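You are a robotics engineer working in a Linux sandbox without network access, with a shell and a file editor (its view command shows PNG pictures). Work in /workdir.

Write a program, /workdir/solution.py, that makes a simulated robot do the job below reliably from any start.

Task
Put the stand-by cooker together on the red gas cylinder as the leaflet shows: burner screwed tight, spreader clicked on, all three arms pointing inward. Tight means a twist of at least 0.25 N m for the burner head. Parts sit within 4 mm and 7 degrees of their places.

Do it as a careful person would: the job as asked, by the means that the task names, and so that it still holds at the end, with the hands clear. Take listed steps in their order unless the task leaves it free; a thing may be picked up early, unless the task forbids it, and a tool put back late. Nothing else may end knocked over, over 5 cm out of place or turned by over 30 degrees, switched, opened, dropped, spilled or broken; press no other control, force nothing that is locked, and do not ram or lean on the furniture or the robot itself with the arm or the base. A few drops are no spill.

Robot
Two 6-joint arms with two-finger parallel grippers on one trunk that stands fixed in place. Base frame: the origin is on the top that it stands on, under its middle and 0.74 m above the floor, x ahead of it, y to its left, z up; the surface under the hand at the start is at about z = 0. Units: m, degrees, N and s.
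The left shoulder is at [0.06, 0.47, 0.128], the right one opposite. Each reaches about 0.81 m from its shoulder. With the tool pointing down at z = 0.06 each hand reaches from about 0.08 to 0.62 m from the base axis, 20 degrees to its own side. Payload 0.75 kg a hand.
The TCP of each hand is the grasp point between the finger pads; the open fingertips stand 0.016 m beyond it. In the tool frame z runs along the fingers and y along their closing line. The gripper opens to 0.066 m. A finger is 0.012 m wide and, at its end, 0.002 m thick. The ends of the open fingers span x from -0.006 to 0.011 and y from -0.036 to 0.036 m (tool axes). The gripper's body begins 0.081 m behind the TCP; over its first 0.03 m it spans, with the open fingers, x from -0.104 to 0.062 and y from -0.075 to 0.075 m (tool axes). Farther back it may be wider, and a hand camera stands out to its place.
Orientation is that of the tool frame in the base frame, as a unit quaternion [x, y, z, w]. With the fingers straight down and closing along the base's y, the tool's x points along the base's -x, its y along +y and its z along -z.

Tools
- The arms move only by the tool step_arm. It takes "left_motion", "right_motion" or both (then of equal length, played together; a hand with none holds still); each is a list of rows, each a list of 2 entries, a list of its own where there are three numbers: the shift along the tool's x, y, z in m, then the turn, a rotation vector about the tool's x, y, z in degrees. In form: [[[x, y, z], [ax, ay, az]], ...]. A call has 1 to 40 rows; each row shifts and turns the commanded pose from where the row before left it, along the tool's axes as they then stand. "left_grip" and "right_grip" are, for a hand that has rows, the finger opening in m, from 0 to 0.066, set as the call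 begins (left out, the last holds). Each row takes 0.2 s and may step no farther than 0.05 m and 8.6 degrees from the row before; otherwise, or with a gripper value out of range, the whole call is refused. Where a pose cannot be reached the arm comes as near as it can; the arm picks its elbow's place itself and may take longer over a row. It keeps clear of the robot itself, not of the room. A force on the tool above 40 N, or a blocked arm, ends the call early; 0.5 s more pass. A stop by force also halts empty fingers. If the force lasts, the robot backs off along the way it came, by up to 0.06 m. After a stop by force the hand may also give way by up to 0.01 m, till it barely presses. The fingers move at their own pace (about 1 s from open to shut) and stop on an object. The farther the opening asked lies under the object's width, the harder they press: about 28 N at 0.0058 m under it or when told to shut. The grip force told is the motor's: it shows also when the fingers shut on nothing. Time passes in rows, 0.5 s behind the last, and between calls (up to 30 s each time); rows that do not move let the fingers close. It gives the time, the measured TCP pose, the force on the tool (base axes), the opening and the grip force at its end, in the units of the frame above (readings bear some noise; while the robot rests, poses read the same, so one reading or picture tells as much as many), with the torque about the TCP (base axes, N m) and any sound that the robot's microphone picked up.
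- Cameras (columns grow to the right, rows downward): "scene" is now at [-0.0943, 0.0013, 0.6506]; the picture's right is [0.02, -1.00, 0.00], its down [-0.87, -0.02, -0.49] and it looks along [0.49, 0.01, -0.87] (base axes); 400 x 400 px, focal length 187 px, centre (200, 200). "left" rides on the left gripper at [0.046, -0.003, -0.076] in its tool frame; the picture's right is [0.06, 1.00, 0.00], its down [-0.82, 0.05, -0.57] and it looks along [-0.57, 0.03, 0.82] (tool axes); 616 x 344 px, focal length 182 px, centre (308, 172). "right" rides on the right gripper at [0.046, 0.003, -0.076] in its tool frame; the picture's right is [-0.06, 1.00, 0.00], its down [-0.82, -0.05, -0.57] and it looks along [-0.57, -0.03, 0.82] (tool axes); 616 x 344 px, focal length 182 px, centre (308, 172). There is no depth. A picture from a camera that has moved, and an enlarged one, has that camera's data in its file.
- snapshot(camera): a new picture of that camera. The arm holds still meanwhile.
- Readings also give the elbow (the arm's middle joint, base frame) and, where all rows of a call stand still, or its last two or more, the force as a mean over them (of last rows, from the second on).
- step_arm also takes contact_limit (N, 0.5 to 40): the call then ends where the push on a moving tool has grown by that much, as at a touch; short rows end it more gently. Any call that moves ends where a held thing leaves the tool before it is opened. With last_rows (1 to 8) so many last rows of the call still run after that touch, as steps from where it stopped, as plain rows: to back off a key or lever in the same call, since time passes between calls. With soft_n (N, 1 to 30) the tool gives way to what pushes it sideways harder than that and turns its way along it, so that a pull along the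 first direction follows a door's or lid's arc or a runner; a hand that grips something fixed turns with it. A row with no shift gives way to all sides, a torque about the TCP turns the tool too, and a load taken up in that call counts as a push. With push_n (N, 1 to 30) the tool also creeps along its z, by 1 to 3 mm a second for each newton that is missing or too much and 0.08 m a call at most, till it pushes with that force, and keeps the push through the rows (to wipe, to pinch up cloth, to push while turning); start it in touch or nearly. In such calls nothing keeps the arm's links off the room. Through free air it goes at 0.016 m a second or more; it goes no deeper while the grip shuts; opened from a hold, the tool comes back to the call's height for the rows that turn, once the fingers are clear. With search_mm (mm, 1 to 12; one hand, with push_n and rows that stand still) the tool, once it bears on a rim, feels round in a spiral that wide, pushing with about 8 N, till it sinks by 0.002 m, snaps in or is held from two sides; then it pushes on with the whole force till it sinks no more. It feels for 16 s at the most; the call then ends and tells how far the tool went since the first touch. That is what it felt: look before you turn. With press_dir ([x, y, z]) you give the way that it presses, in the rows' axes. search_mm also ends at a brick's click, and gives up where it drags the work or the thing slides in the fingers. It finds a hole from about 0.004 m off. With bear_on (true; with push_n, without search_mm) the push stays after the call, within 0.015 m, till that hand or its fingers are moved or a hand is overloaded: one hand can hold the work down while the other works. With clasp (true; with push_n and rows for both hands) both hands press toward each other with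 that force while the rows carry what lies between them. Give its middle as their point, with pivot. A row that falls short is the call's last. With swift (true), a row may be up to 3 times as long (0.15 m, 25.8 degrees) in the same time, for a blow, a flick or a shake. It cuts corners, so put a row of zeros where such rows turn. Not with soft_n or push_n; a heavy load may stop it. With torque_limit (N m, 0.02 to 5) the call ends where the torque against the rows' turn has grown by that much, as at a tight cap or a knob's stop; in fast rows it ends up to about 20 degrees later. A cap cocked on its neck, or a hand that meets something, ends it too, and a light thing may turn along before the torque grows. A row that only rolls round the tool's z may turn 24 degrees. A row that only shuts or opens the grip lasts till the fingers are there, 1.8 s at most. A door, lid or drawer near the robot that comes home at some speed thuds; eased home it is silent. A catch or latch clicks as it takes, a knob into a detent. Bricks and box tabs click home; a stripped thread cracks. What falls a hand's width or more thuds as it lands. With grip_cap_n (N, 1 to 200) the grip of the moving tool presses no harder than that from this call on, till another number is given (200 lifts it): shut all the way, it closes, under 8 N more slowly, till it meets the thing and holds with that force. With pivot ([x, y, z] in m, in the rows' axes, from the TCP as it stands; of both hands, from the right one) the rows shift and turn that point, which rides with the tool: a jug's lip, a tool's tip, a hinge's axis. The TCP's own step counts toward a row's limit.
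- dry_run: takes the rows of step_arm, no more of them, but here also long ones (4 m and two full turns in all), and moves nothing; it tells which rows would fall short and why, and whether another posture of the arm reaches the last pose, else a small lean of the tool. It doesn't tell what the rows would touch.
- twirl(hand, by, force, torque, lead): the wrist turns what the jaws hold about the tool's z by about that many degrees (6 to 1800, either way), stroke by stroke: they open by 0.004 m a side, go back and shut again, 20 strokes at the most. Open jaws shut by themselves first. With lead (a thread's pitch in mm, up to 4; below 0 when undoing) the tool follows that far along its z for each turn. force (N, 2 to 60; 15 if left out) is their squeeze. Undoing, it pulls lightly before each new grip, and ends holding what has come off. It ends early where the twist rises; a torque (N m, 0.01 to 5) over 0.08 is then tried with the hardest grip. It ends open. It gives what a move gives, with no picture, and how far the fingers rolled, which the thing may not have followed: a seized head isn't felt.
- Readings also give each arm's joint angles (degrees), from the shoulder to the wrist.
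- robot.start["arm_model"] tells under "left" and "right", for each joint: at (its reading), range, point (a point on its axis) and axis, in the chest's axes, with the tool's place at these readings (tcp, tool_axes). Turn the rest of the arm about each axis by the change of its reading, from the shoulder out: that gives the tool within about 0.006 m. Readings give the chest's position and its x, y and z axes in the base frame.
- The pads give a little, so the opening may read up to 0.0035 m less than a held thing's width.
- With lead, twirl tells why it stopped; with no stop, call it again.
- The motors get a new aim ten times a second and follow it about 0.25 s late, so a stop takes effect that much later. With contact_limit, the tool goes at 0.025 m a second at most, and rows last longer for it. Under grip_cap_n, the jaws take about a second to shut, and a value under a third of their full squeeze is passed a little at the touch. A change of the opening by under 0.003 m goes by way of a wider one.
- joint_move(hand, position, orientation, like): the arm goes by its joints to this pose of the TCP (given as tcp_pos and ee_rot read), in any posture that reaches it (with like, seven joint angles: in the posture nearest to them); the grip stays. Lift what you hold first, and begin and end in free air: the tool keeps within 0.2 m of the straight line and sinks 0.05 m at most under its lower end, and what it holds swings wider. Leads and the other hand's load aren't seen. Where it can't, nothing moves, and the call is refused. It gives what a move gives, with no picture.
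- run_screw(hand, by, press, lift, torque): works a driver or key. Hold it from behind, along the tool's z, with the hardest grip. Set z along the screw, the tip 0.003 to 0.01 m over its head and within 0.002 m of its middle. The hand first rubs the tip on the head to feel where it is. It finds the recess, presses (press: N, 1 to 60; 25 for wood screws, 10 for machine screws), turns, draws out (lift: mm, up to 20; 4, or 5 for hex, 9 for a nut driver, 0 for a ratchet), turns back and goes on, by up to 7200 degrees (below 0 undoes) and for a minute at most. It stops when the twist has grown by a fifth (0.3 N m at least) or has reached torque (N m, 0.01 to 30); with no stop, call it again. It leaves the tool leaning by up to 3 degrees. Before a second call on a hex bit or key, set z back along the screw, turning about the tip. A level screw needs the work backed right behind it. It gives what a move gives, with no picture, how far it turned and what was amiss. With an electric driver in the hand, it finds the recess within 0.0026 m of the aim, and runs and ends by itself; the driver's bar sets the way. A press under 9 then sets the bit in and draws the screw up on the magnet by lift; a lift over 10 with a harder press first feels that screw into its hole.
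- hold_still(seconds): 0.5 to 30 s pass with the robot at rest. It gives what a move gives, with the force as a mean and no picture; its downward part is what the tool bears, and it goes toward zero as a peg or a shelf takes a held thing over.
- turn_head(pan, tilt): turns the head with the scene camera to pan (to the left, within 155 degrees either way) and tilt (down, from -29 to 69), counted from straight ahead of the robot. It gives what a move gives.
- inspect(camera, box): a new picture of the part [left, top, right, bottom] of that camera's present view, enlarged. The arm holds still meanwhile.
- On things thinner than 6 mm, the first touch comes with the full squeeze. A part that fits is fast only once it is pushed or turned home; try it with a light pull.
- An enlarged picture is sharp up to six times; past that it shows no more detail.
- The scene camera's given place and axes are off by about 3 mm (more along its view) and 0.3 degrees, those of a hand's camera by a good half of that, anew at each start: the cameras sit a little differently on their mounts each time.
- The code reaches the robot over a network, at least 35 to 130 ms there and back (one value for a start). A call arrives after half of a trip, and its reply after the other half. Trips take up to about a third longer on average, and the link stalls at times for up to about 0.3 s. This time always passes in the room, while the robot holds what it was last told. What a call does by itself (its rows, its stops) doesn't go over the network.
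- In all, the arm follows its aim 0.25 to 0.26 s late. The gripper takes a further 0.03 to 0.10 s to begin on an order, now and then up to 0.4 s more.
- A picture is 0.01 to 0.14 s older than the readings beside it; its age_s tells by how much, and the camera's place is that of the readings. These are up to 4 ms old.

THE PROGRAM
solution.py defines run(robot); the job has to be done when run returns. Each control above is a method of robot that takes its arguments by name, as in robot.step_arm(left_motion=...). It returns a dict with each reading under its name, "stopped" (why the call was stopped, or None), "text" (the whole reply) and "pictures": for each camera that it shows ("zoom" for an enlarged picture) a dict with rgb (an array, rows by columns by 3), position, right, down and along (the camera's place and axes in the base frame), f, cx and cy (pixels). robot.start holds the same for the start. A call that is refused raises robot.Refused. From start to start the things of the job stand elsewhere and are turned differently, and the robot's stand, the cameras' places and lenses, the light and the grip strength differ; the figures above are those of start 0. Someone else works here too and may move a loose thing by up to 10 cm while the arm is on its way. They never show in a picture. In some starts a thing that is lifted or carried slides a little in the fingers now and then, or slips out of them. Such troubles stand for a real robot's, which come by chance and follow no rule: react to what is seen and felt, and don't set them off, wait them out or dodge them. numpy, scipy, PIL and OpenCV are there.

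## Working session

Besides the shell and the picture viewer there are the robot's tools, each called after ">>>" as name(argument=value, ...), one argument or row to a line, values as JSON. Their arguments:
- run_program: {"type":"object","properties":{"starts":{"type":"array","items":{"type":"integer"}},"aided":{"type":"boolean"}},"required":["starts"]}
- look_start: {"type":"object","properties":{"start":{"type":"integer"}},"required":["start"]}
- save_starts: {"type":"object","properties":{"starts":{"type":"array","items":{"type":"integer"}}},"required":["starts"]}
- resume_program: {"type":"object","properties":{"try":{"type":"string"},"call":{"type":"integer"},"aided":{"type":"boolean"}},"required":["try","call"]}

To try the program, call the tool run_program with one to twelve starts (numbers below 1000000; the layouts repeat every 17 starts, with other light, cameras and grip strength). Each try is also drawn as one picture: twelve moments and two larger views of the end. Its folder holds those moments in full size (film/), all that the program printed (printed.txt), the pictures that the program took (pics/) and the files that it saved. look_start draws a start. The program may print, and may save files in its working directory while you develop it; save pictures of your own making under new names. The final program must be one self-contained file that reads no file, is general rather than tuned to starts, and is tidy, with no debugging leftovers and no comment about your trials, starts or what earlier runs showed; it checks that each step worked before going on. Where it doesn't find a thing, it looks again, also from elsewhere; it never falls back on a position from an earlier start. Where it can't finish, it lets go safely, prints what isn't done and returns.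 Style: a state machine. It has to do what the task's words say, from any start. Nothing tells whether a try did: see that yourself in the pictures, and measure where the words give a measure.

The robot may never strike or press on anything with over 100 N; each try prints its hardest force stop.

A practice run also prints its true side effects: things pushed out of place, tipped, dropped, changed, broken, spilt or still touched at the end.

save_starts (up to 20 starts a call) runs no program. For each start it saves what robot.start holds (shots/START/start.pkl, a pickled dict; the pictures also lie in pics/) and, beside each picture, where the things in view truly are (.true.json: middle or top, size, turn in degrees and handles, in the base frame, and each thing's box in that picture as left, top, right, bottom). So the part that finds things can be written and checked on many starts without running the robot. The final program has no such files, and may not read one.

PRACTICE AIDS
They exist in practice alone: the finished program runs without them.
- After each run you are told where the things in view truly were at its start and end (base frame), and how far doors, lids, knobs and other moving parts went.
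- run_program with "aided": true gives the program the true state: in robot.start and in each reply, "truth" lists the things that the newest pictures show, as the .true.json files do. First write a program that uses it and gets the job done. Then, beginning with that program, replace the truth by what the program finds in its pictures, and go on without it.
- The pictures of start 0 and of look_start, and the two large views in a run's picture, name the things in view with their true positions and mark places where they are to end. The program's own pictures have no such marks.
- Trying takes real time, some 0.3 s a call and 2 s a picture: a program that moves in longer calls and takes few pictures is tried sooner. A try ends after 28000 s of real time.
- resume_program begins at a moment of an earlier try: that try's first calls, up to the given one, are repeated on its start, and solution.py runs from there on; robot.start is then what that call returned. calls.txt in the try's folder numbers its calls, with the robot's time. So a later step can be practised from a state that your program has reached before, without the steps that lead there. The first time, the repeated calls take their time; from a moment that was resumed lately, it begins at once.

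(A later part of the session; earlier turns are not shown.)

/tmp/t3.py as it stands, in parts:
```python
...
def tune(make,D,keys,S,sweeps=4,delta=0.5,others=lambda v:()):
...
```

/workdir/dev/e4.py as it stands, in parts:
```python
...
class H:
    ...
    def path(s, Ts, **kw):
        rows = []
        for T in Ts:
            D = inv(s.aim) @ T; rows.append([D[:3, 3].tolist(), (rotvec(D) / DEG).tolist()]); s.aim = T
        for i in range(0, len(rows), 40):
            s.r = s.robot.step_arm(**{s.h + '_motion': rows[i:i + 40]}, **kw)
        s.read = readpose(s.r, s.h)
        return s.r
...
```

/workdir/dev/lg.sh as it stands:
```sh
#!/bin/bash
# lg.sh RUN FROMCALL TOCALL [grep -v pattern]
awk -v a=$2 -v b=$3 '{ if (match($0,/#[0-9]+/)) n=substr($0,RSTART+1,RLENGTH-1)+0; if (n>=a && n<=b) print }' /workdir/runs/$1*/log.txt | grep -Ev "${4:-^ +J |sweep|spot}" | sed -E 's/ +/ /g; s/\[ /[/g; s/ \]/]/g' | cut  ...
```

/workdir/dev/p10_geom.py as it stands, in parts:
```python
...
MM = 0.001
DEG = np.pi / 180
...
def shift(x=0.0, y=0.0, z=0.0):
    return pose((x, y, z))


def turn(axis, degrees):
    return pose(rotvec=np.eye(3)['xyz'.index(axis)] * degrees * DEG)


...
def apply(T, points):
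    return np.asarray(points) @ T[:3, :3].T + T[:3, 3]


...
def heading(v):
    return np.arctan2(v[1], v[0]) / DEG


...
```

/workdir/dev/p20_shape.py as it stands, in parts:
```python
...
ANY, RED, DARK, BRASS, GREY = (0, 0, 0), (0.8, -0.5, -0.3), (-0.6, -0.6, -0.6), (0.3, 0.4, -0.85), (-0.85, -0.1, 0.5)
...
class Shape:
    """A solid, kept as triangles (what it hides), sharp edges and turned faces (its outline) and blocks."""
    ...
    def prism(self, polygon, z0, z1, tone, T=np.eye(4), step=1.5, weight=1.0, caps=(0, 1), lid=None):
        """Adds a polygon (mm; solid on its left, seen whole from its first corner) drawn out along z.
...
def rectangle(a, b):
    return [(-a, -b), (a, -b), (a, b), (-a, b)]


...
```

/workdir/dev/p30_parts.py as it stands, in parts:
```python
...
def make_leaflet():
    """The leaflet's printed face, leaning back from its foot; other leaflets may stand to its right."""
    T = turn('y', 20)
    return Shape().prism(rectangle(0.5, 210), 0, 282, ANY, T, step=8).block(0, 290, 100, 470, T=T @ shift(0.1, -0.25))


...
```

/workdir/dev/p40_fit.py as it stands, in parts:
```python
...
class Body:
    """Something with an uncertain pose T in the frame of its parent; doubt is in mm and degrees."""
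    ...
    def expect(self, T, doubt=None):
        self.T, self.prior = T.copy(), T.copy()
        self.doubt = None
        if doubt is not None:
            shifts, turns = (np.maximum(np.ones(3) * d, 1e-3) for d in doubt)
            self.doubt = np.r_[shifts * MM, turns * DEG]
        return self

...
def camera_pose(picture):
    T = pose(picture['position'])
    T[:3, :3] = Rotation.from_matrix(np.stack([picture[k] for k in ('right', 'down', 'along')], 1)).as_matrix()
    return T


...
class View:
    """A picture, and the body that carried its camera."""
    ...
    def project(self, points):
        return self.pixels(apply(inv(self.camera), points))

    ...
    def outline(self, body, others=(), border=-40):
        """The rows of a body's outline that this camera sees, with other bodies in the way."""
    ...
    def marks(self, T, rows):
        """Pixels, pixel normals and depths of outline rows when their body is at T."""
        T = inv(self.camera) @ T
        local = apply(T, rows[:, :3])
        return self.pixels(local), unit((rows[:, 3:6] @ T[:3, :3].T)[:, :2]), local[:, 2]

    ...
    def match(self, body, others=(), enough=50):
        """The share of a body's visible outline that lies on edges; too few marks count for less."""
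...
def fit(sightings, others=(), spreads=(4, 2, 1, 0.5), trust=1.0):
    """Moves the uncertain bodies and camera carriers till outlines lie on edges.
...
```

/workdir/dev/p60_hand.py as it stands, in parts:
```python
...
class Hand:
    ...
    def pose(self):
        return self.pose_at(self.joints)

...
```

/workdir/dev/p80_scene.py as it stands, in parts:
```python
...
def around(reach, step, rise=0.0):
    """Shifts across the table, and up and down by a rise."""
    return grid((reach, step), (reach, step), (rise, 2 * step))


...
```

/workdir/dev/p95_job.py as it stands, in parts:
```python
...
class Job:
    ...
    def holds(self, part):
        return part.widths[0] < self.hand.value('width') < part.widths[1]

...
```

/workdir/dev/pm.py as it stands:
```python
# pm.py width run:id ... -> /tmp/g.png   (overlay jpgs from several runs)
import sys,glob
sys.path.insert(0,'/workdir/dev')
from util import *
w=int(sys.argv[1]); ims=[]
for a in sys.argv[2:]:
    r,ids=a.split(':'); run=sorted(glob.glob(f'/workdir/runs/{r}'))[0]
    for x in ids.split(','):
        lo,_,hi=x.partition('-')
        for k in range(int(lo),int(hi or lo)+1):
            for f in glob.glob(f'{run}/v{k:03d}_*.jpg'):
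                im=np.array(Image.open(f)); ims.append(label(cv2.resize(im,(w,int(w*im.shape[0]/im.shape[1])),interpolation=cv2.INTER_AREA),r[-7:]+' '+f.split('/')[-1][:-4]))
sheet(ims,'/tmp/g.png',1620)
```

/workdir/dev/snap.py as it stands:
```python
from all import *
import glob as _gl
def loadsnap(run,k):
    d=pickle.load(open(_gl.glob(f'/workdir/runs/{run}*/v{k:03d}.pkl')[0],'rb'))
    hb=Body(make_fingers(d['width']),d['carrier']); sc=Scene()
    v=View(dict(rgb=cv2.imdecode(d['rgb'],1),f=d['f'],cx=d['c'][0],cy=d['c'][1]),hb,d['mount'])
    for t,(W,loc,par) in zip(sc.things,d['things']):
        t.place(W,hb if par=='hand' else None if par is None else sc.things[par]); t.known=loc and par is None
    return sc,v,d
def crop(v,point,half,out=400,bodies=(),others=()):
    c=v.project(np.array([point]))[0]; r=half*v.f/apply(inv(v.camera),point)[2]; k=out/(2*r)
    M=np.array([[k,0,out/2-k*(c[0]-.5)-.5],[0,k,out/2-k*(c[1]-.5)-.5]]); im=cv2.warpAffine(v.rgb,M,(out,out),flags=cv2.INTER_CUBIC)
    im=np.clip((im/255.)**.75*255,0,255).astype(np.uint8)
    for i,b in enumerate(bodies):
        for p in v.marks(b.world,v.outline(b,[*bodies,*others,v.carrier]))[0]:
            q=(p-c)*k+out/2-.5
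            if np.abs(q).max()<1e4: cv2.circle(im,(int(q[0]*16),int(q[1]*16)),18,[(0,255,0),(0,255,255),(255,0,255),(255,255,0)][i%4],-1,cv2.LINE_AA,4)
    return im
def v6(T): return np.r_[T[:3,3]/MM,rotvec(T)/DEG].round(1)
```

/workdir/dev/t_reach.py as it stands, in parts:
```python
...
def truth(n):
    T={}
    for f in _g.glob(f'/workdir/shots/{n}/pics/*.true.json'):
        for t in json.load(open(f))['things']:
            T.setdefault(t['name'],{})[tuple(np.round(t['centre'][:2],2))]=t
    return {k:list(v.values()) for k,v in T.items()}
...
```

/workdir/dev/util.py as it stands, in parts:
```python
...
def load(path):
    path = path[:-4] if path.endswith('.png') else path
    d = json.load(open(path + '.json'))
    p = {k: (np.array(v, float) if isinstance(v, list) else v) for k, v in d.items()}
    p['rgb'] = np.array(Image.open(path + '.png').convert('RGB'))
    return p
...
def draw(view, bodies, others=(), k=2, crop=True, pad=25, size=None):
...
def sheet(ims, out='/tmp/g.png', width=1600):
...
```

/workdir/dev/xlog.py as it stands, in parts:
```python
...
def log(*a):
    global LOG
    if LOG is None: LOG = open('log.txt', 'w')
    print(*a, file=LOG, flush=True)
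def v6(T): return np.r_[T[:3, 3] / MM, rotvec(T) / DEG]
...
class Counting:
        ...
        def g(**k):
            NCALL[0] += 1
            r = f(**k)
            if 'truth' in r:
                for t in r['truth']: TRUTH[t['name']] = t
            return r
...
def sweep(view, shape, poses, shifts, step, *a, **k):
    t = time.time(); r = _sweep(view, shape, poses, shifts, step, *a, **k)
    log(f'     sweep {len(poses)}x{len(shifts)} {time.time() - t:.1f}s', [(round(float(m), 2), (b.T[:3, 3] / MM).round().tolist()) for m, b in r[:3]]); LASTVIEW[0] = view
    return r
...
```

```bash
cd /workdir/dev; python3 pm.py 530 033_start238:13,15,16,21 034_start224:11,14,16,20,21; cd ..; W=200 dev/lg.sh 034_start224 120 131 '^ +J |orient' | head -40; W=200 dev/lg.sh 034_start224 0 42 '^ +J |orient' | grep -B3 'spot cyl' | cut -c1-150
```

```text
== calibrate #120 t=551 real=595
== choose #120 t=551 real=595
== pick #120 t=551 real=596 left burner head grasp[-2.5 0. 51.3 0. 150. 0.] place[0. 0. 0. 0. 0. -80.]
 #121 l step23 {'left_grip': 0.066} t=574 p=[171.2 100.2 76.4] F=[-0.2 6.8 1.3] tw=-0.01 r=-32.6 w=65.9 
 sweep 44x2205 1.5s [(0.73, [224.0, 169.0, 9.0]), (0.73, [224.0, 169.0, 9.0]), (0.62, [224.0, 171.0, 11.0])]
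 sight burner head [223.6 168.6 9. 69.5 34.5 -108.] moved [7. -0.1 -9.1] v014
 #123 l step6 t=578 p=[177.8 108.6 72.7] F=[1.8 -9.6 -1.9] tw=0.00 r=-34.1 w=65.9 
 #124 l step9 t=580 p=[188.2 121.1 52.5] F=[-0.4 -0.9 2.8] tw=0.01 r=-33.0 w=65.9 
 refine ['burn [0. -0.5 -0.3 -0. 0.1 -0.]'] he65 v015
 #126 l step9 t=583 p=[197.3 132. 33.5] F=[-0.5 -1.4 2.8] tw=-0.01 r=-32.3 w=65.9 
 refine ['burn [-0.2 0. 0.3 -0.1 0.1 -0.]'] he66 v016
 #128 l step1 {'left_grip': 0} t=585 p=[197.6 132.6 32.3] F=[-0.4 2.6 4.4] tw=0.06 r=-32.6 w=50.9 
== lift #128 t=585 real=611
 #129 l step12 t=588 p=[197.1 132.7 91.3] F=[0.5 -1.2 0.4] tw=-0.04 r=-36.6 w=0.0 stopped in row 11 (left hand): the held thing left the tool; the commanded pose is now the measured one 
!! lift Setback('the left hand was stopped: stopped in row 11 (left hand): the held thing left the tool; the commanded pose is now the measured one')
== recover #129 t=588 real=614
 #130 l step1 {'left_grip': 0.02} t=589 p=[197.1 132.7 91.3] F=[0. -0.7 -0.6] tw=0.00 r=-36.6 w=20.1 
 #131 l step11 t=592 p=[176.8 105.7 138.7] F=[-0.3 8.5 -0.9] tw=-0.00 r=-38.5 w=20.1 
== survey #131 t=592 real=616
 spot leaflet True [320.1 443.3 -0. 0.4 1. 0.6]
 sweep 24x15741 6.1s [(0.49, [325.0, 8.0, -1.0]), (0.29, [583.0, 111.0, 1.0]), (0.17, [39.0, 340.0, -3.0])]
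 sweep 24x15741 6.9s [(0.56, [334.0, 9.0, -9.0]), (0.54, [335.0, 10.0, -10.0]), (0.5, [334.0, 10.0, -10.0])]
 spot cylinder False [0. 0. 0. 0. 0. 0.]
--
 spot leaflet True [318.9 454.1 -0. 0.4 2.2 0.5]
 sweep 24x15143 6.5s [(0.61, [326.0, 7.0, -3.0]), (0.5, [326.0, 7.0, -3.0]), (0.46, [326.0, 7.0, -3.0])]
 sweep 24x15143 9.1s [(0.61, [335.0, 9.0, -12.0]), (0.54, [333.0, 9.0, -10.0]), (0.5, [334.0, 9.0, -11.0])]
 spot cylinder False [0. 0. 0. 0. 0. 0.]
--
 spot leaflet True [321.2 451.3 0. 0.2 -2.2 0.4]
 sweep 24x15338 6.4s [(0.59, [328.0, 9.0, -3.0]), (0.58, [334.0, 10.0, -8.0]), (0.54, [326.0, 8.0, -2.0])]
 sweep 24x15338 5.5s [(0.53, [334.0, 10.0, -8.0]), (0.51, [331.0, 10.0, -6.0]), (0.49, [336.0, 10.0, -10.0])]
 spot cylinder False [0. 0. 0. 0. 0. 0.]
--
 spot leaflet True [320.3 455.5 -0. 0.4 1.1 0.5]
 sweep 24x15201 5.8s [(0.6, [326.0, 8.0, -2.0]), (0.49, [325.0, 8.0, -2.0]), (0.48, [324.0, 8.0, 0.0])]
 sweep 24x15201 5.8s [(0.61, [334.0, 10.0, -10.0]), (0.61, [335.0, 10.0, -10.0]), (0.49, [334.0, 10.0, -9.0])]
 spot cylinder False [0. 0. 0. 0. 0. 0.]
--
 spot leaflet True [318.9 453.4 0. 0.5 2.1 0.7]
 sweep 24x15138 6.4s [(0.64, [330.0, 8.0, -7.0]), (0.49, [325.0, 7.0, -3.0]), (0.43, [325.0, 7.0, -3.0])]
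 sweep 24x15138 9.7s [(0.59, [334.0, 9.0, -11.0]), (0.55, [333.0, 8.0, -10.0]), (0.51, [334.0, 8.0, -11.0])]
 spot cylinder False [0. 0. 0. 0. 0. 0.]
--
 spot leaflet True [562.3 17.7 0. 0. -7.3 0.1]
 sweep 24x19267 6.4s [(0.62, [336.0, 10.0, -10.0]), (0.56, [336.0, 11.0, -9.0]), (0.54, [335.0, 10.0, -9.0])]
 sweep 24x289 1.9s [(0.68, [332.0, 10.0, -6.0]), (0.6, [331.0, 10.0, -6.0]), (0.57, [331.0, 10.0, -6.0])]
 spot cylinder True [331.6 10.3 -6. 0.1 -0. 0.2]
```

View /tmp/g.png

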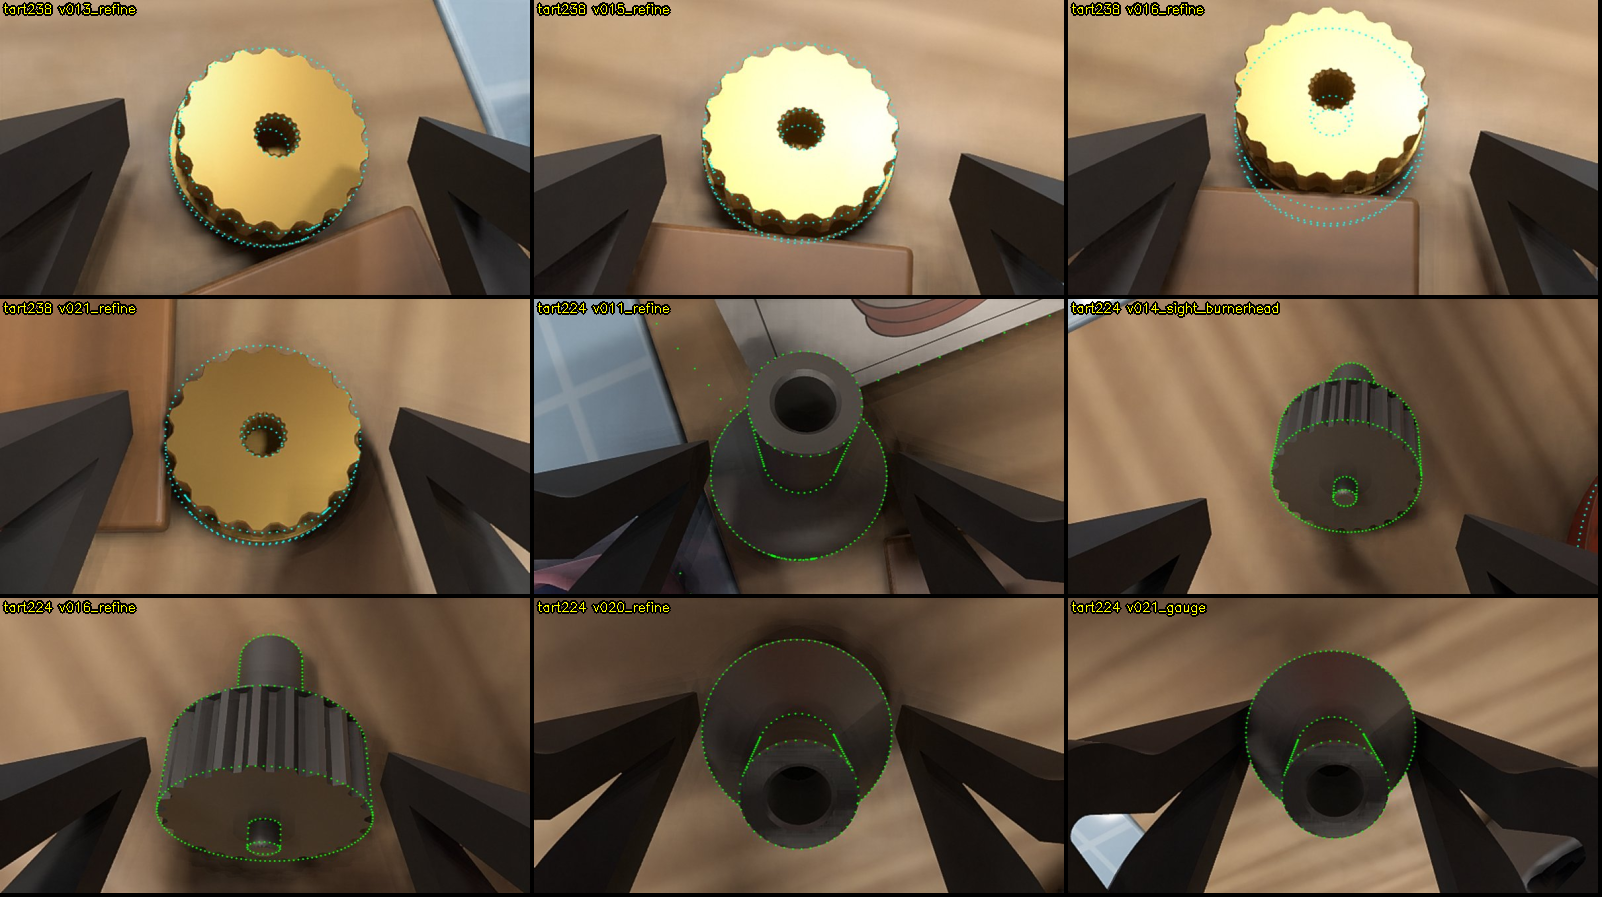

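```bash
cd /workdir; for d in runs/0{30,31,32,34}_*; do n=${d##*start}; echo -n "${d:5} L$((n%17)) "; grep -m1 -B3 'spot leaflet' $d/log.txt | grep -E 'sweep|spot' | tail -2 | sed -E 's/ +/ /g; s/\.0//g; s/sweep [0-9x]+ [0-9.]+s//' | cut -c1-62 | tr '\n' ' '; echo; done; grep -c . /dev/null; for d in runs/0{29,30,31,32}_*; do n=${d##*start}; l=$((n%17)); if [ $l = 2 -o $l = 3 ]; then echo $d; grep -E '== pick.*burner|^!!|^END' $d/log.txt | head -5| sed -E 's/ +/ /g' | cut -c1-150; fi; done
```

```text
030_start204 L0   [(0.61, [563, 96, 0]), (0.58, [562, 75, 0]), (0.49, [555, 10  spot leaflet True [562.5 96.2 0. -0.5 -5.5 -2.8] 
030_start205 L1   [(0.66, [511, 216, 0]), (0.65, [511, 216, -0]), (0.59, [511,  spot leaflet True [510.8 215.6 0. 0.1 -3.5 -2.9] 
030_start206 L2   [(0.62, [516, 104, 0]), (0.59, [516, 90, 0]), (0.52, [505, 1  spot leaflet True [516.3 104.1 0. -0.2 -3.4 -0.9] 
030_start207 L3   [(0.62, [568, 4, 0]), (0.61, [568, 16, 0]), (0.46, [571, 12,  spot leaflet True [568.3 3.7 0. 0.1 -5.3 0.4] 
030_start208 L4   [(0.61, [511, -5, 0]), (0.42, [509, -19, 0]), (0.41, [534, -  spot leaflet True [511.2 -4.7 0. -0.2 -4.9 -1.2] 
030_start214 L10   [(0.73, [566, 196, -0]), (0.63, [566, 181, 0]), (0.62, [563,  spot leaflet True [565.7 195.7 -0. -0.3 -3.7 1.6] 
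030_start216 L12   [(0.62, [499, 79, 0]), (0.61, [499, 69, 0]), (0.57, [499, 53  spot leaflet True [499.2 79.2 0. 0.1 -3.7 -0.3] 
030_start219 L15   [(0.67, [454, 93, -0]), (0.66, [454, 104, -0]), (0.63, [454,  spot leaflet True [453.8 92.9 -0. -0.3 0.2 -0.5] 
031_start222 L1   [(0.66, [512, 216, 0]), (0.49, [507, 217, -0]), (0.43, [511,  spot leaflet True [512. 216.2 0. 0.1 -4.8 -3.1] 
031_start224 L3   [(0.6, [561, 17, 0]), (0.43, [547, 13, 0]), (0.42, [558, 5,   spot leaflet True [560.9 17.1 0. -0. -6.7 0. ] 
031_start225 L4   [(0.6, [503, -4, 0]), (0.59, [545, -18, 0]), (0.59, [503, -3  spot leaflet True [503.5 -3.6 0. 0. -6.3 -1.1] 
031_start226 L5   [(0.58, [567, 123, -0]), (0.55, [567, 115, 0]), (0.54, [568,  spot leaflet True [566.9 123.4 -0. -0.1 -5.6 2.2] 
031_start227 L6   [(0.61, [524, -7, -0]), (0.56, [524, -28, 0]), (0.42, [529,   spot leaflet True [523.9 -6.7 -0. -0.1 -5.3 -0.1] 
031_start228 L7   [(0.59, [522, 40, -0]), (0.49, [518, 36, 0]), (0.48, [525, 4  spot leaflet True [522.5 40.5 -0. -0. -1.5 -2.4] 
031_start229 L8   [(0.6, [569, 9, 0]), (0.59, [569, -7, -0]), (0.43, [568, -0,  spot leaflet True [568.8 9.4 0. -0.1 -7.3 0.4] 
031_start230 L9   [(0.6, [558, -26, 0]), (0.57, [557, -42, 0]), (0.42, [575, -  spot leaflet True [557.7 -25.8 0. -0.2 -6.5 -3.2] 
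031_start232 L11   [(0.59, [551, 45, -0]), (0.58, [550, 18, 0]), (0.56, [551, 3  spot leaflet True [551.2 44.8 -0. -0.1 -5.9 -2.4] 
031_start233 L12   [(0.62, [496, 74, -0]), (0.6, [496, 67, -0]), (0.6, [496, 48  spot leaflet True [495.8 74.2 -0. -0. -3.2 -0.6] 
031_start234 L13   [(0.57, [574, 112, 0]), (0.5, [564, 130, 0]), (0.48, [570, 1  spot leaflet True [574.3 111.6 0. 0. -5.9 0.4] 
031_start235 L14   [(0.59, [500, -29, 0]), (0.57, [500, -14, 0]), (0.44, [494,   spot leaflet True [500. -29. 0. 0.2 -3.9 0.8] 
032_start222 L1   [(0.66, [512, 216, 0]), (0.49, [507, 217, -0]), (0.43, [511,  spot leaflet True [512. 216.2 0. 0.1 -4.8 -3.1] 
032_start224 L3   [(0.62, [561, 18, 0]), (0.45, [563, 9, -0]), (0.43, [579, 19  spot leaflet True [560.9 17.7 0. -0.1 -6.9 -0. ] 
032_start229 L8   [(0.59, [569, 10, 0]), (0.58, [569, -8, -0]), (0.42, [571, 2  spot leaflet True [568.9 9.5 0. -0.1 -7.2 0.3] 
032_start230 L9   [(0.58, [558, -26, 0]), (0.58, [557, -42, 0]), (0.41, [580,   spot leaflet True [557.7 -25.6 0. -0.3 -6.4 -3.4] 
032_start232 L11   [(0.6, [550, 18, 0]), (0.55, [551, 37, 0]), (0.44, [569, 52,  spot leaflet True [550. 17.7 0. 0. -5.9 -2.3] 
032_start234 L13   [(0.62, [574, 128, 0]), (0.56, [574, 110, 0]), (0.45, [579,   spot leaflet True [574.3 127.7 0. -0.4 -5.9 -0. ] 
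032_start235 L14   [(0.6, [500, -29, 0]), (0.57, [500, -13, 0]), (0.43, [494, -  spot leaflet True [500. -29.1 0. 0.3 -3.8 0.8] 
032_start237 L16   [(0.58, [552, -9, -0]), (0.58, [552, 14, 0]), (0.46, [552, 2  spot leaflet True [551.9 -9.2 -0. 0. -5. -1. ] 
032_start238 L0   [(0.57, [561, 103, 0]), (0.49, [560, 80, 0]), (0.45, [551, 1  spot leaflet True [561.3 103.3 0. -0.2 -7.4 -2.3] 
032_start240 L2   [(0.64, [517, 109, -0]), (0.59, [516, 98, 0]), (0.58, [516,   spot leaflet True [516.5 108.6 -0. -0.2 -3. -0.4] 
032_start248 L10   [(0.64, [553, 200, 0]), (0.44, [549, 200, 0]), (0.39, [557,   spot leaflet True [553.2 200. 0. -0.3 -7.7 1.7] 
032_start253 L15   [(0.63, [446, 105, -0]), (0.61, [446, 100, 0]), (0.59, [446,  spot leaflet True [446.1 105.3 -0. -0.2 -3.1 -0.5] 
034_start224 L3   [(0.6, [320, 443, -0]), (0.55, [320, 473, -0]), (0.54, [320,  spot leaflet True [320.1 443.3 -0. 0.4 1. 0.6] 
0
runs/029_start2
== pick #102 t=190 real=235 left burner head grasp[ -3.8 0. 50.2 0. 130. 0. ] place[ 0. 0. 0. 0. 0. 10.]
!! carry Lost('the cylinder is not where it was')
!! carry Lost('the cylinder is not where it was')
!! carry Lost('the cylinder is not where it was')
END ['burner head on the stud', 'burner head screwed tight', 'flame spreader clicked on', 'arm 1 in its socket', 'arm 2 in its socket', 'arm 3 in its 
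runs/030_start206
== pick #67 t=144 real=262 left burner head grasp[ -3.8 0. 50.2 0. 130. 0. ] place[ 0. 0. 0. -0. -0. -130.]
!! pick Setback("the left hand was stopped: stopped in row 2 (left hand): the force on the tool changed by as much as was asked; the commanded pose no
END [] {'arm 2 in its socket': 1} real=1228 calls=463
runs/030_start207
!! pick Lost('the wind shield is not where it was')
== pick #103 t=197 real=358 left burner head grasp[ -3.8 0. 50.2 0. 130. 0. ] place[ 0. 0. 0. 0. 0. -10.]
!! pick Setback("the left hand was stopped: stopped in row 4 (left hand): the force on the tool changed by as much as was asked; the commanded pose no
== pick #122 t=219 real=406 left burner head grasp[ -3.8 0. 50.2 0. 130. 0. ] place[ 0. 0. 0. 0. 0. -10.]
!! pick Setback("the left hand was stopped: stopped in row 6 (left hand): the force on the tool changed by as much as was asked; the commanded pose no
runs/031_start224
!! calibrate Setback('the right hand could not be calibrated')
== pick #110 t=223 real=523 left burner head grasp[ -4.3 0. 49.5 0. 120. 0. ] place[ 0. 0. 0. -0. -0. -140.]
!! pick Lost('the burner head is not where it was')
== pick #126 t=240 real=566 left burner head grasp[ -3.8 0. 50.2 0. 130. 0. ] place[ 0. 0. 0. -0. -0. -130.]
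!! pick Setback('the left hand is held up')
runs/032_start224
== pick #98 t=188 real=487 left burner head grasp[ -3.8 0. 50.2 0. 130. 0. ] place[ 0. 0. 0. -0. -0. -110.]
!! lift Setback('the left hand was stopped: stopped in row 12 (left hand): the held thing left the tool; the commanded pose is now the measured one')
!! search Setback('the burner head was not found')
!! choose Setback('the burner head was not found')
== pick #177 t=385 real=930 left burner head grasp[ -3.8 0. 50.2 0. 130. 0. ] place[ 0. 0. 0. 0. 0. -80.]
runs/032_start240
== pick #92 t=191 real=511 left burner head grasp[ -3.8 0. 50.2 0. 130. 0. ] place[0. 0. 0. 0. 0. 0.]
!! pick Lost('the flame spreader is not where it was')
!! lift Setback('the left hand was stopped: stopped in row 8 (left hand): the held thing left the tool; the commanded pose is now the measured one')
!! lay Setback('the pot support arm has to be taken anew')
!! lower Setback('the pot support arm sticks on its way down')
```

```bash
cd /workdir; ls runs/034_start224/pics | sed -n '1,12p'; ls runs/034_start224/pics | grep -c png; grep -n 'survey #158' -A22 runs/034_start224/log.txt | sed -E 's/ +/ /g' | cut -c1-170; ls runs/034_start224/pics | grep png | sed -n '88,112p' | tr '\n' ' '
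```

```text
133_left.json
133_left.png
134_right.json
134_right.png
141_scene.json
141_scene.png
142_zoom.json
142_zoom.png
143_zoom.json
143_zoom.png
144_zoom.json
144_zoom.png
168
292:== survey #158 t=664 real=712
293- #159 l step18 t=669 p=[201.5 455.9 335. ] F=[ 0.5 -0.6 -3.2] tw=0.01 r=5.6 w=66.0 
294- J l 0 0 q 5.78 -37.37 102.31 -0.50 113.96 5.57 went -107.72 -30.11 -36.57 53.94 31.83 -131.65 lag -0.80 -0.15 -1.07 0.37 0.17 -0.84 err 0.78 -0.37 0.31 -0.50 -0.04 0
295- sweep 11x81 0.4s [(0.57, [561.0, -9.0, 0.0]), (0.53, [561.0, 6.0, 0.0]), (0.52, [552.0, 18.0, -0.0])]
296- spot leaflet True [560.9 -9.5 0. 0.2 -6.7 0.2]
297- sweep 24x289 1.6s [(0.69, [331.0, 10.0, -7.0]), (0.59, [331.0, 10.0, -7.0]), (0.58, [331.0, 10.0, -7.0])]
298- spot cylinder True [330.5 9.8 -6.7 0. 0.1 0.2]
299- sweep 9x121 0.8s [(0.75, [423.0, 473.0, -0.0]), (0.63, [423.0, 461.0, -0.0]), (0.55, [422.0, 496.0, 0.0])]
300- spot tray True [422.6 473.3 -0. 0. 0.1 0.9]
301- sweep 45x289 2.4s [(0.75, [274.0, -179.0, -0.0]), (0.55, [268.0, -176.0, 0.0]), (0.43, [281.0, -182.0, -0.0])]
302- spot arm holder True [ 274. -178.7 -0. 0.1 -0.5 79.5]
303- sweep 1x575 1.1s [(0.24, [328.0, 8.0, 164.0]), (0.24, [325.0, 8.0, 168.0]), (0.23, [327.0, 10.0, 165.0])]
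304- JUMP burner head stay 0.14 to 0.24
305- fathom 0.24 [ 2. -1.3 164.4 1.2 -0.1 -0. ] v022
306- recall burner head False
307- sweep 43x24142 4.0s [(0.58, [72.0, 242.0, 18.0]), (0.47, [115.0, 226.0, 62.0]), (0.46, [115.0, 226.0, 61.0])]
308- sweep 43x441 1.4s [(0.4, [121.0, 230.0, 62.0]), (0.35, [113.0, 225.0, 62.0]), (0.34, [111.0, 226.0, 2.0])]
309- sweep 43x441 1.3s [(0.42, [121.0, 230.0, 63.0]), (0.39, [121.0, 222.0, 62.0]), (0.39, [108.0, 228.0, 2.0])]
310- sweep 43x24142 4.2s [(0.0, [449.0, -46.0, 18.0]), (0.0, [517.0, 64.0, 18.0]), (0.0, [450.0, 52.0, 2.0])]
311- spot burner head False [328.1 7.7 164.4 1.3 -0. 0.2]
312- sweep 2x729 1.2s [(0.98, [390.0, 170.0, 4.0]), (0.97, [390.0, 170.0, 4.0]), (0.85, [389.0, 170.0, 4.0])]
313- spot flame spreader True [389.5 170.2 4. -1.3 0.7 -0. ]
314-== calibrate #171 t=669 real=751
263_zoom.png 264_zoom.png 266_zoom.png 269_zoom.png 272_zoom.png 280_scene.png 281_zoom.png 282_zoom.png 283_zoom.png 284_zoom.png 285_zoom.png 286_zoom.png 287_zoom.png 288_zoom.png 289_zoom.png 291_zoom.png 294_zoom.png 296_zoom.png 300_zoom.png 308_scene.png 309_zoom.png 310_zoom.png 311_zoom.png 312_zoom.png 313_zoom.png 
```

```bash
cd /workdir/dev; cat util.py | head -60; cat > t_leaf.py <<'E'
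from snap import *
import glob, json, re
def pic(f):
    d=json.load(open(f[:-4]+'.json')); d['rgb']=np.array(Image.open(f).convert('RGB')); return d
if __name__=='__main__':
  ims=[]
  for r in ('032_start224','032_start248','032_start253','032_start222','032_start238','032_start240'):
    fs=sorted(glob.glob(f'/workdir/runs/{r}/pics/*.png')); i=[k for k,f in enumerate(fs) if 'scene' in f and '000_' not in f][0]
    line=[l for l in open(f'/workdir/runs/{r}/log.txt') if 'spot leaflet' in l][0]; v=np.array(re.findall(r'-?[\d.]+',line.split('[')[1]),float)
    p=pic(fs[i+3]); view=View(p,Body(Shape(),np.eye(4)),camera_pose(p)); b=Body(make_leaflet(),pose(v[:3]*MM,v[3:]*DEG))
    ims.append(cv2.resize(draw(view,[b]),(530,530)))
  sheet(ims,'/tmp/g.png',1620)
E
python3 t_leaf.py; cat ../runs/032_start224/pics/00*zoom.json | head -30
```

```text
import json, numpy as np, cv2, glob, pickle
from PIL import Image
np.set_printoptions(precision=4, suppress=True, linewidth=170)
def load(path):
    path = path[:-4] if path.endswith('.png') else path
    d = json.load(open(path + '.json'))
    p = {k: (np.array(v, float) if isinstance(v, list) else v) for k, v in d.items()}
    p['rgb'] = np.array(Image.open(path + '.png').convert('RGB'))
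    return p
def grid(path, box, k, out='/tmp/g.png', step=10):
    im = np.array(Image.open(path).convert('RGB'))
    x0, y0, x1, y1 = box
    c = cv2.resize(im[y0:y1, x0:x1], None, fx=k, fy=k, interpolation=cv2.INTER_CUBIC)
    c = np.clip((c / 255.) ** 0.75 * 255, 0, 255).astype(np.uint8)
    for x in range(x0 - x0 % step + step, x1, step):
        cv2.line(c, ((x - x0) * k, 0), ((x - x0) * k, 6), (0, 255, 255), 1)
        if x % (2 * step) == 0: cv2.putText(c, str(x), ((x - x0) * k - 10, 18), 0, 0.35, (0, 255, 255))
    for y in range(y0 - y0 % step + step, y1, step):
        cv2.line(c, (0, (y - y0) * k), (6, (y - y0) * k), (0, 255, 255), 1)
        if y % (2 * step) == 0: cv2.putText(c, str(y), (8, (y - y0) * k + 4), 0, 0.35, (0, 255, 255))
    if out: Image.fromarray(c).save(out)
    return c
def draw(view, bodies, others=(), k=2, crop=True, pad=25, size=None):
    im = view.rgb
    pts = []
    for i, b in enumerate(bodies):
        rows = view.outline(b, list(others) + list(bodies))
        pts.append(view.marks(b.world, rows)[0])
    allp = np.vstack(pts); allp = allp[view.holds(allp, 0)]
    x0, y0, x1, y1 = 0, 0, im.shape[1], im.shape[0]
    if crop and len(allp):
        x0, y0 = np.maximum(allp.min(0) - pad, 0).astype(int); x1, y1 = np.minimum(allp.max(0) + pad, view.size).astype(int)
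    if size: k = min(size[0] / (x1 - x0), size[1] / (y1 - y0))
    c = cv2.resize(im[y0:y1, x0:x1], (int((x1 - x0) * k), int((y1 - y0) * k)), interpolation=cv2.INTER_CUBIC)
    c = np.clip((c / 255.) ** 0.8 * 255, 0, 255).astype(np.uint8)
    for i, P in enumerate(pts):
        for p in P:
            q = (p - [x0, y0]) * k - 0.5
            if np.abs(q).max() < 1e4: cv2.circle(c, (int(q[0] * 16), int(q[1] * 16)), 14, [(0, 255, 0), (0, 255, 255), (255, 0, 255), (255, 255, 0)][i % 4], -1, cv2.LINE_AA, 4)
    return c
def sheet(ims, out='/tmp/g.png', width=1600):
    rows = [[]]
    for im in ims:
        if rows[-1] and sum(i.shape[1] + 4 for i in rows[-1]) + im.shape[1] > width: rows.append([])
        rows[-1].append(im)
    H = sum(max(i.shape[0] for i in r) + 4 for r in rows); Wd = max(sum(i.shape[1] + 4 for i in r) for r in rows)
    W = np.zeros((H, Wd, 3), np.uint8); y = 0
    for r in rows:
        x = 0
        for im in r: W[y:y + im.shape[0], x:x + im.shape[1]] = im; x += im.shape[1] + 4
        y += max(i.shape[0] for i in r) + 4
    Image.fromarray(W).save(out)
def label(im, s):
    im = np.ascontiguousarray(im)
    cv2.putText(im, s, (3, 13), 0, 0.42, (0, 0, 0), 3); cv2.putText(im, s, (3, 13), 0, 0.42, (255, 255, 0), 1); return im
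{"position": [-0.0887, 0.0101, 0.6575], "right": [0.1402, -0.9901, 0.0], "down": [-0.8118, -0.115, -0.5725], "along": [0.5669, 0.0803, -0.8199], "f": 437.6, "cx": 352.3, "cy": 165.9, "age_s": 0.025}{"position": [-0.0887, 0.0101, 0.6575], "right": [0.1402, -0.9901, 0.0], "down": [-0.8118, -0.115, -0.5725], "along": [0.5669, 0.0803, -0.8199], "f": 437.6, "cx": 98.9, "cy": 138.6, "age_s": 0.044}
```

View /tmp/g.png

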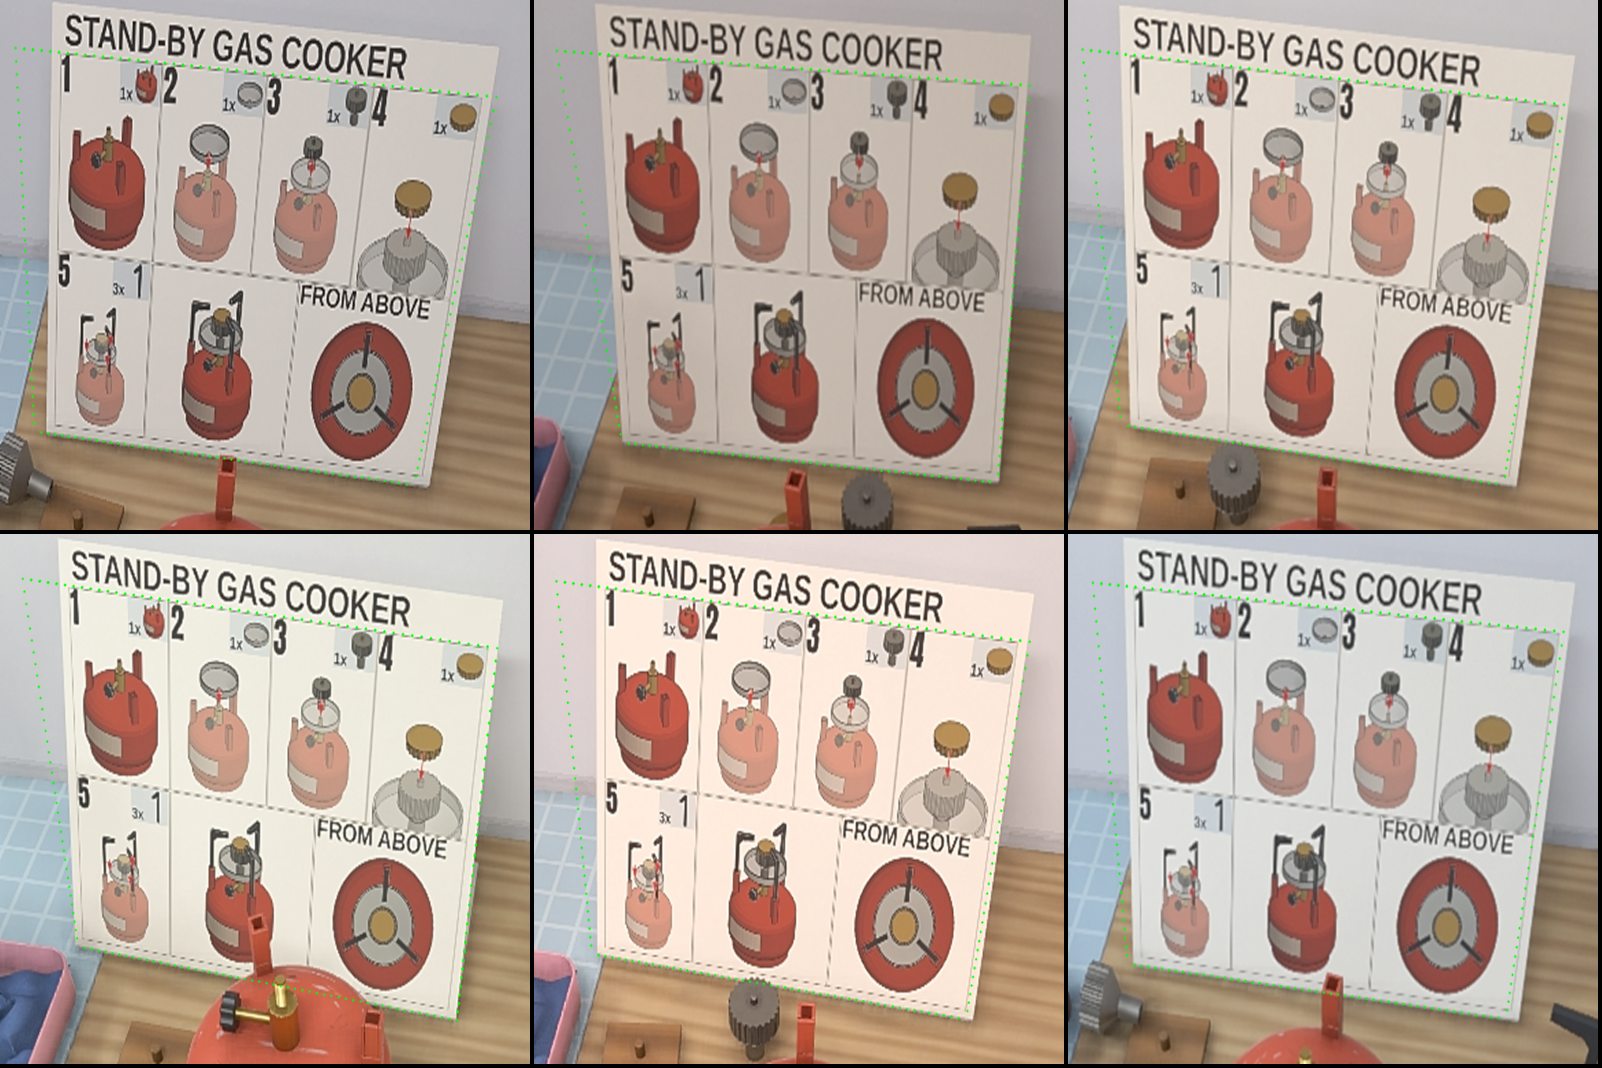

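```bash
cd /workdir/dev; cat > t_leaf2.py <<'E'
from t_leaf import *
S=[]
def mk(D,b=None):
    T=turn('y',D['lean']); return Shape().prism(rectangle(0.5,D['w']),D['z0'],D['len'],ANY,T,step=8)
D=dict(lean=35.,w=210.,len=322.,z0=0.)
for r in ('032_start224','032_start248','032_start253','032_start222','032_start238','032_start240','032_start235','032_start229'):
    fs=sorted(glob.glob(f'/workdir/runs/{r}/pics/*.png')); i=[k for k,f in enumerate(fs) if 'scene' in f and '000_' not in f][0]
    line=[l for l in open(f'/workdir/runs/{r}/log.txt') if 'spot leaflet' in l][0]; v=np.array(re.findall(r'-?[\d.]+',line.split('[')[1]),float)
    p=pic(fs[i+3]); view=View(p,Body(Shape(),np.eye(4)),camera_pose(p))
    res=sweep(view,mk(D),[pose(v[:3]*MM)@turn('z',a) for a in range(-6,7,2)],around(0.04,0.004),0.004,((4,4,0),(0.2,1,2)),level=True)
    print(r,round(res[0][0],2),v6(res[0][1].T)); S.append((view,res[0][1],1))
for v,b,w in S: b.expect(shift(*b.T[:2,3])@turn('z',heading(b.T[:3,0])),((5,5,0),(.1,.1,2)))
tune(mk,D,['lean','w','len'],S,6,0.8,spreads=(4,2,1))
for v,b,w in S: print(round(v.match(b),2),v6(b.T))
sheet([cv2.resize(draw(v,[b]),(400,400)) for v,b,w in S],'/tmp/g.png',1620)
E
python3 t_leaf2.py
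```

```text
032_start224 0.61 [526.1   3.2  -0.   -0.    1.3  -0.1]
032_start248 0.68 [553.3 198.5   0.    0.2  -4.4   2.4]
032_start253 0.59 [446.3  97.6   0.   -0.3  -2.5  -0.5]
032_start222 0.66 [477.6 218.7   0.    0.    1.7  -3.2]
032_start238 0.64 [525.2  98.7  -0.    0.1   1.9  -2.3]
032_start240 0.68 [483.3  98.8  -0.   -0.6  -1.8  -1.4]
032_start235 0.61 [465.3 -30.   -0.    0.4   0.1   1.6]
032_start229 0.56 [534.   -0.8  -0.   -0.6   1.3  -1.6]
0.401 {'lean': 35.15, 'w': 209.83, 'len': 321.96}
0.4033 {'lean': 35.32, 'w': 209.59, 'len': 321.96}
0.4096 {'lean': 35.47, 'w': 209.38, 'len': 321.94}
0.4144 {'lean': 35.58, 'w': 209.19, 'len': 321.9}
0.4157 {'lean': 35.65, 'w': 209.05, 'len': 321.83}
0.4163 {'lean': 35.7, 'w': 208.95, 'len': 321.73}
0.62 [525.5   4.5  -0.   -0.    0.   -0.4]
0.59 [553.4 196.9   0.   -0.   -0.    2.1]
0.52 [446.   97.    0.    0.   -0.   -0.4]
0.65 [476.8 217.6   0.    0.    0.   -3.2]
0.62 [523.7  98.5  -0.   -0.    0.1  -2.6]
0.63 [487.4  96.    0.    0.   -0.1  -0.4]
0.58 [466.8 -27.1  -0.    0.   -0.1   0.5]
0.56 [532.9  -2.8  -0.   -0.1   0.   -0.6]
```

View /tmp/g.png

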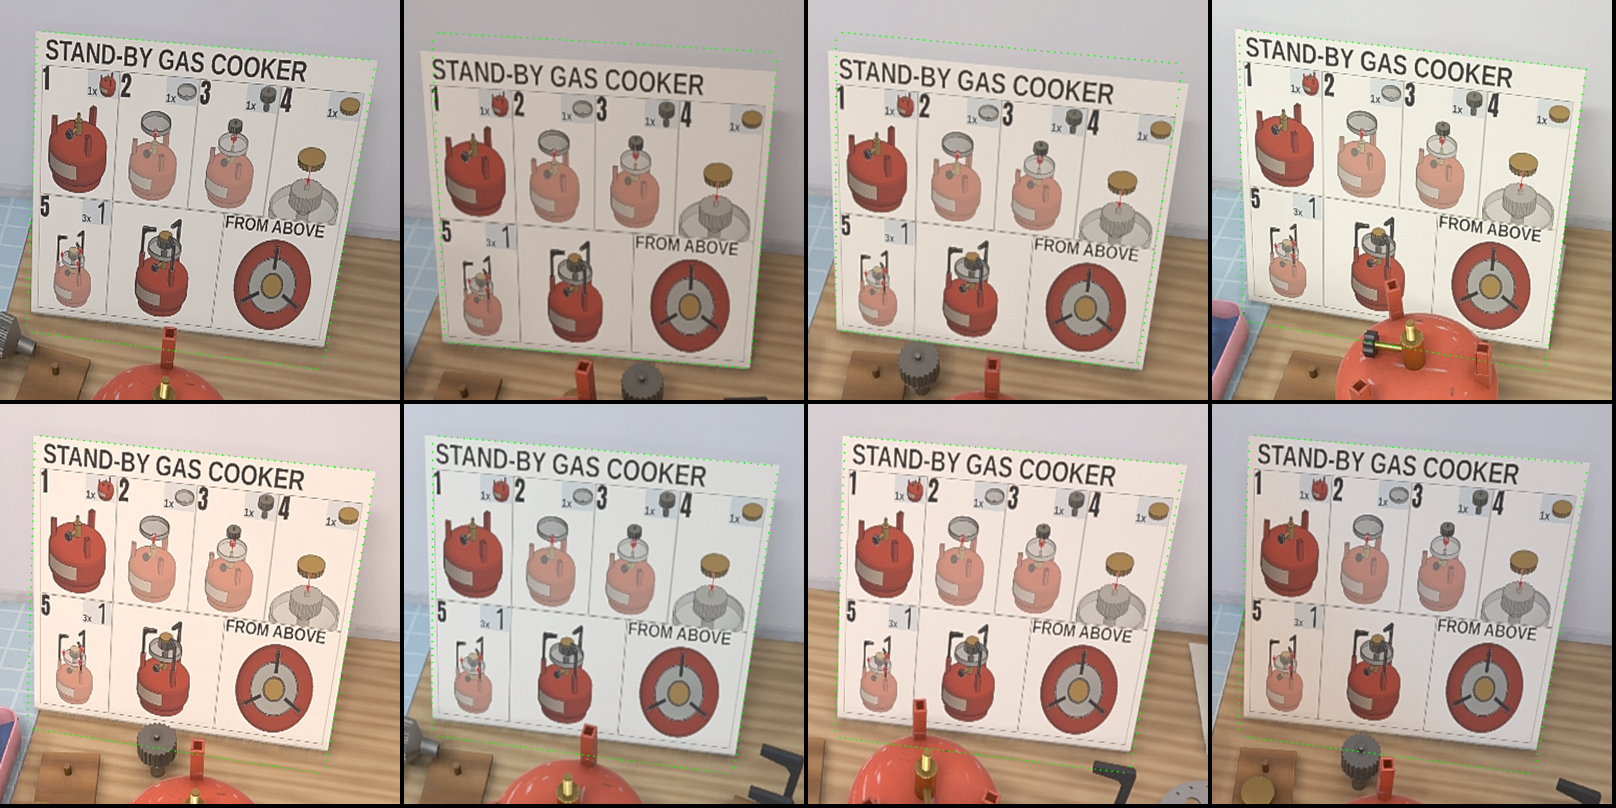

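```bash
cd /workdir/dev; cat > t_leaf3.py <<'E'
from t_leaf import *
C={'032_start224':[(36,31),(378,60),(322,347),(31,312)],'032_start248':[(420-404,51),(776-404,71),(749-404,367),(442-404,341)],'032_start253':[(828-808,51),(1188-808,84),(1143-808,369),(837-808,330)],'032_start238':[(34,436-404),(376,471-404),(329,749-404),(36,707-404)]}
exec(open('t_leaf2.py').read().split('for v,b,w in S: b.expect')[0].split('\n',1)[1].replace("print(r,","(r,"))
for v,b,w in S: b.expect(shift(*b.T[:2,3])@turn('z',heading(b.T[:3,0])),((5,5,0),(.1,.1,2)))
D.update(lean=35.7,w=209,len=321.7)
for (v,b,w),r in zip(S,('032_start224','032_start248','032_start253','032_start222','032_start238')):
    if r not in C: continue
    b.shape=mk(D); fit([(v,b)],spreads=(4,2,1,1,1))
    P=v.marks(b.world,v.outline(b,[b]))[0]; P=P[v.holds(P,0)]
    lo=np.maximum(P.min(0)-25,0).astype(int); hi=np.minimum(P.max(0)+25,v.size).astype(int)
    px=lo+np.array(C[r])/400*(hi-lo)
    def res(p):
        T=shift(p[0],p[1],p[6]*0)@turn('z',p[2])@turn('y',p[3])
        return (v.project(apply(T,np.array([(0,p[4],p[5]),(0,-p[4],p[5]),(0,-p[4],0),(0,p[4],0)])))-px).ravel()
    s=least_squares(res,[.55,0,0,25,.2,.28,0]); print(r,s.x[:6],np.abs(s.fun).max())
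E
python3 t_leaf3.py; python3 - <<'E'
import sys; sys.path.insert(0,'/workdir/dev')
from t_reach import truth
for n in range(17):
    t=truth(n).get('stand-by cooker leaflet')
    if t: print(n,t[0])
E
```

```text
032_start224 [ 0.5606  0.0037 -0.0999 29.2673  0.21    0.3027] 0.4951549945048157
032_start248 [ 0.5551  0.1995  2.2582 30.3551  0.2105  0.3004] 0.354145242258042
032_start253 [ 0.4465  0.0928 -0.0298 30.4133  0.2116  0.3017] 0.35067033207587883
032_start238 [ 0.5651  0.0951 -2.0221 29.6896  0.2105  0.2994] 0.24110304887683753
1 {'name': 'stand-by cooker leaflet', 'centre': [0.601, 0.213, 0.133], 'size': [0.42, 0.193, 0.265], 'yaw': -93.0, 'tilt': 0, 'foot_top_z': [0.0, 0.265], 'box': [152, 173, 390, 344]}
2 {'name': 'stand-by cooker leaflet', 'centre': [0.609, 0.096, 0.133], 'size': [0.42, 0.193, 0.265], 'yaw': -91.0, 'tilt': 0, 'foot_top_z': [0.0, 0.265], 'box': [130, 175, 359, 344]}
3 {'name': 'stand-by cooker leaflet', 'centre': [0.655, 0.0, 0.133], 'size': [0.42, 0.193, 0.265], 'yaw': -90.0, 'tilt': 0, 'foot_top_z': [0.0, 0.265], 'box': [149, 203, 371, 344]}
6 {'name': 'stand-by cooker leaflet', 'centre': [0.609, -0.02, 0.133], 'size': [0.42, 0.193, 0.265], 'yaw': -90.0, 'tilt': 0, 'foot_top_z': [0.0, 0.265], 'box': [148, 179, 390, 344]}
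7 {'name': 'stand-by cooker leaflet', 'centre': [0.602, 0.03, 0.133], 'size': [0.42, 0.193, 0.265], 'yaw': -92.0, 'tilt': 0, 'foot_top_z': [0.0, 0.265], 'box': [94, 174, 324, 344]}
10 {'name': 'stand-by cooker leaflet', 'centre': [0.649, 0.203, 0.133], 'size': [0.42, 0.193, 0.265], 'yaw': -88.0, 'tilt': 0, 'foot_top_z': [0.0, 0.265], 'box': [170, 170, 396, 331]}
12 {'name': 'stand-by cooker leaflet', 'centre': [0.586, 0.062, 0.133], 'size': [0.42, 0.193, 0.265], 'yaw': -90.0, 'tilt': 0, 'foot_top_z': [0.0, 0.265], 'box': [140, 161, 389, 341]}
14 {'name': 'stand-by cooker leaflet', 'centre': [0.593, -0.029, 0.133], 'size': [0.42, 0.193, 0.265], 'yaw': -89.0, 'tilt': 0, 'foot_top_z': [0.0, 0.265], 'box': [111, 167, 332, 344]}
15 {'name': 'stand-by cooker leaflet', 'centre': [0.537, 0.095, 0.133], 'size': [0.42, 0.193, 0.265], 'yaw': -90.0, 'tilt': 0, 'foot_top_z': [0.0, 0.265], 'box': [119, 145, 405, 339]}
```

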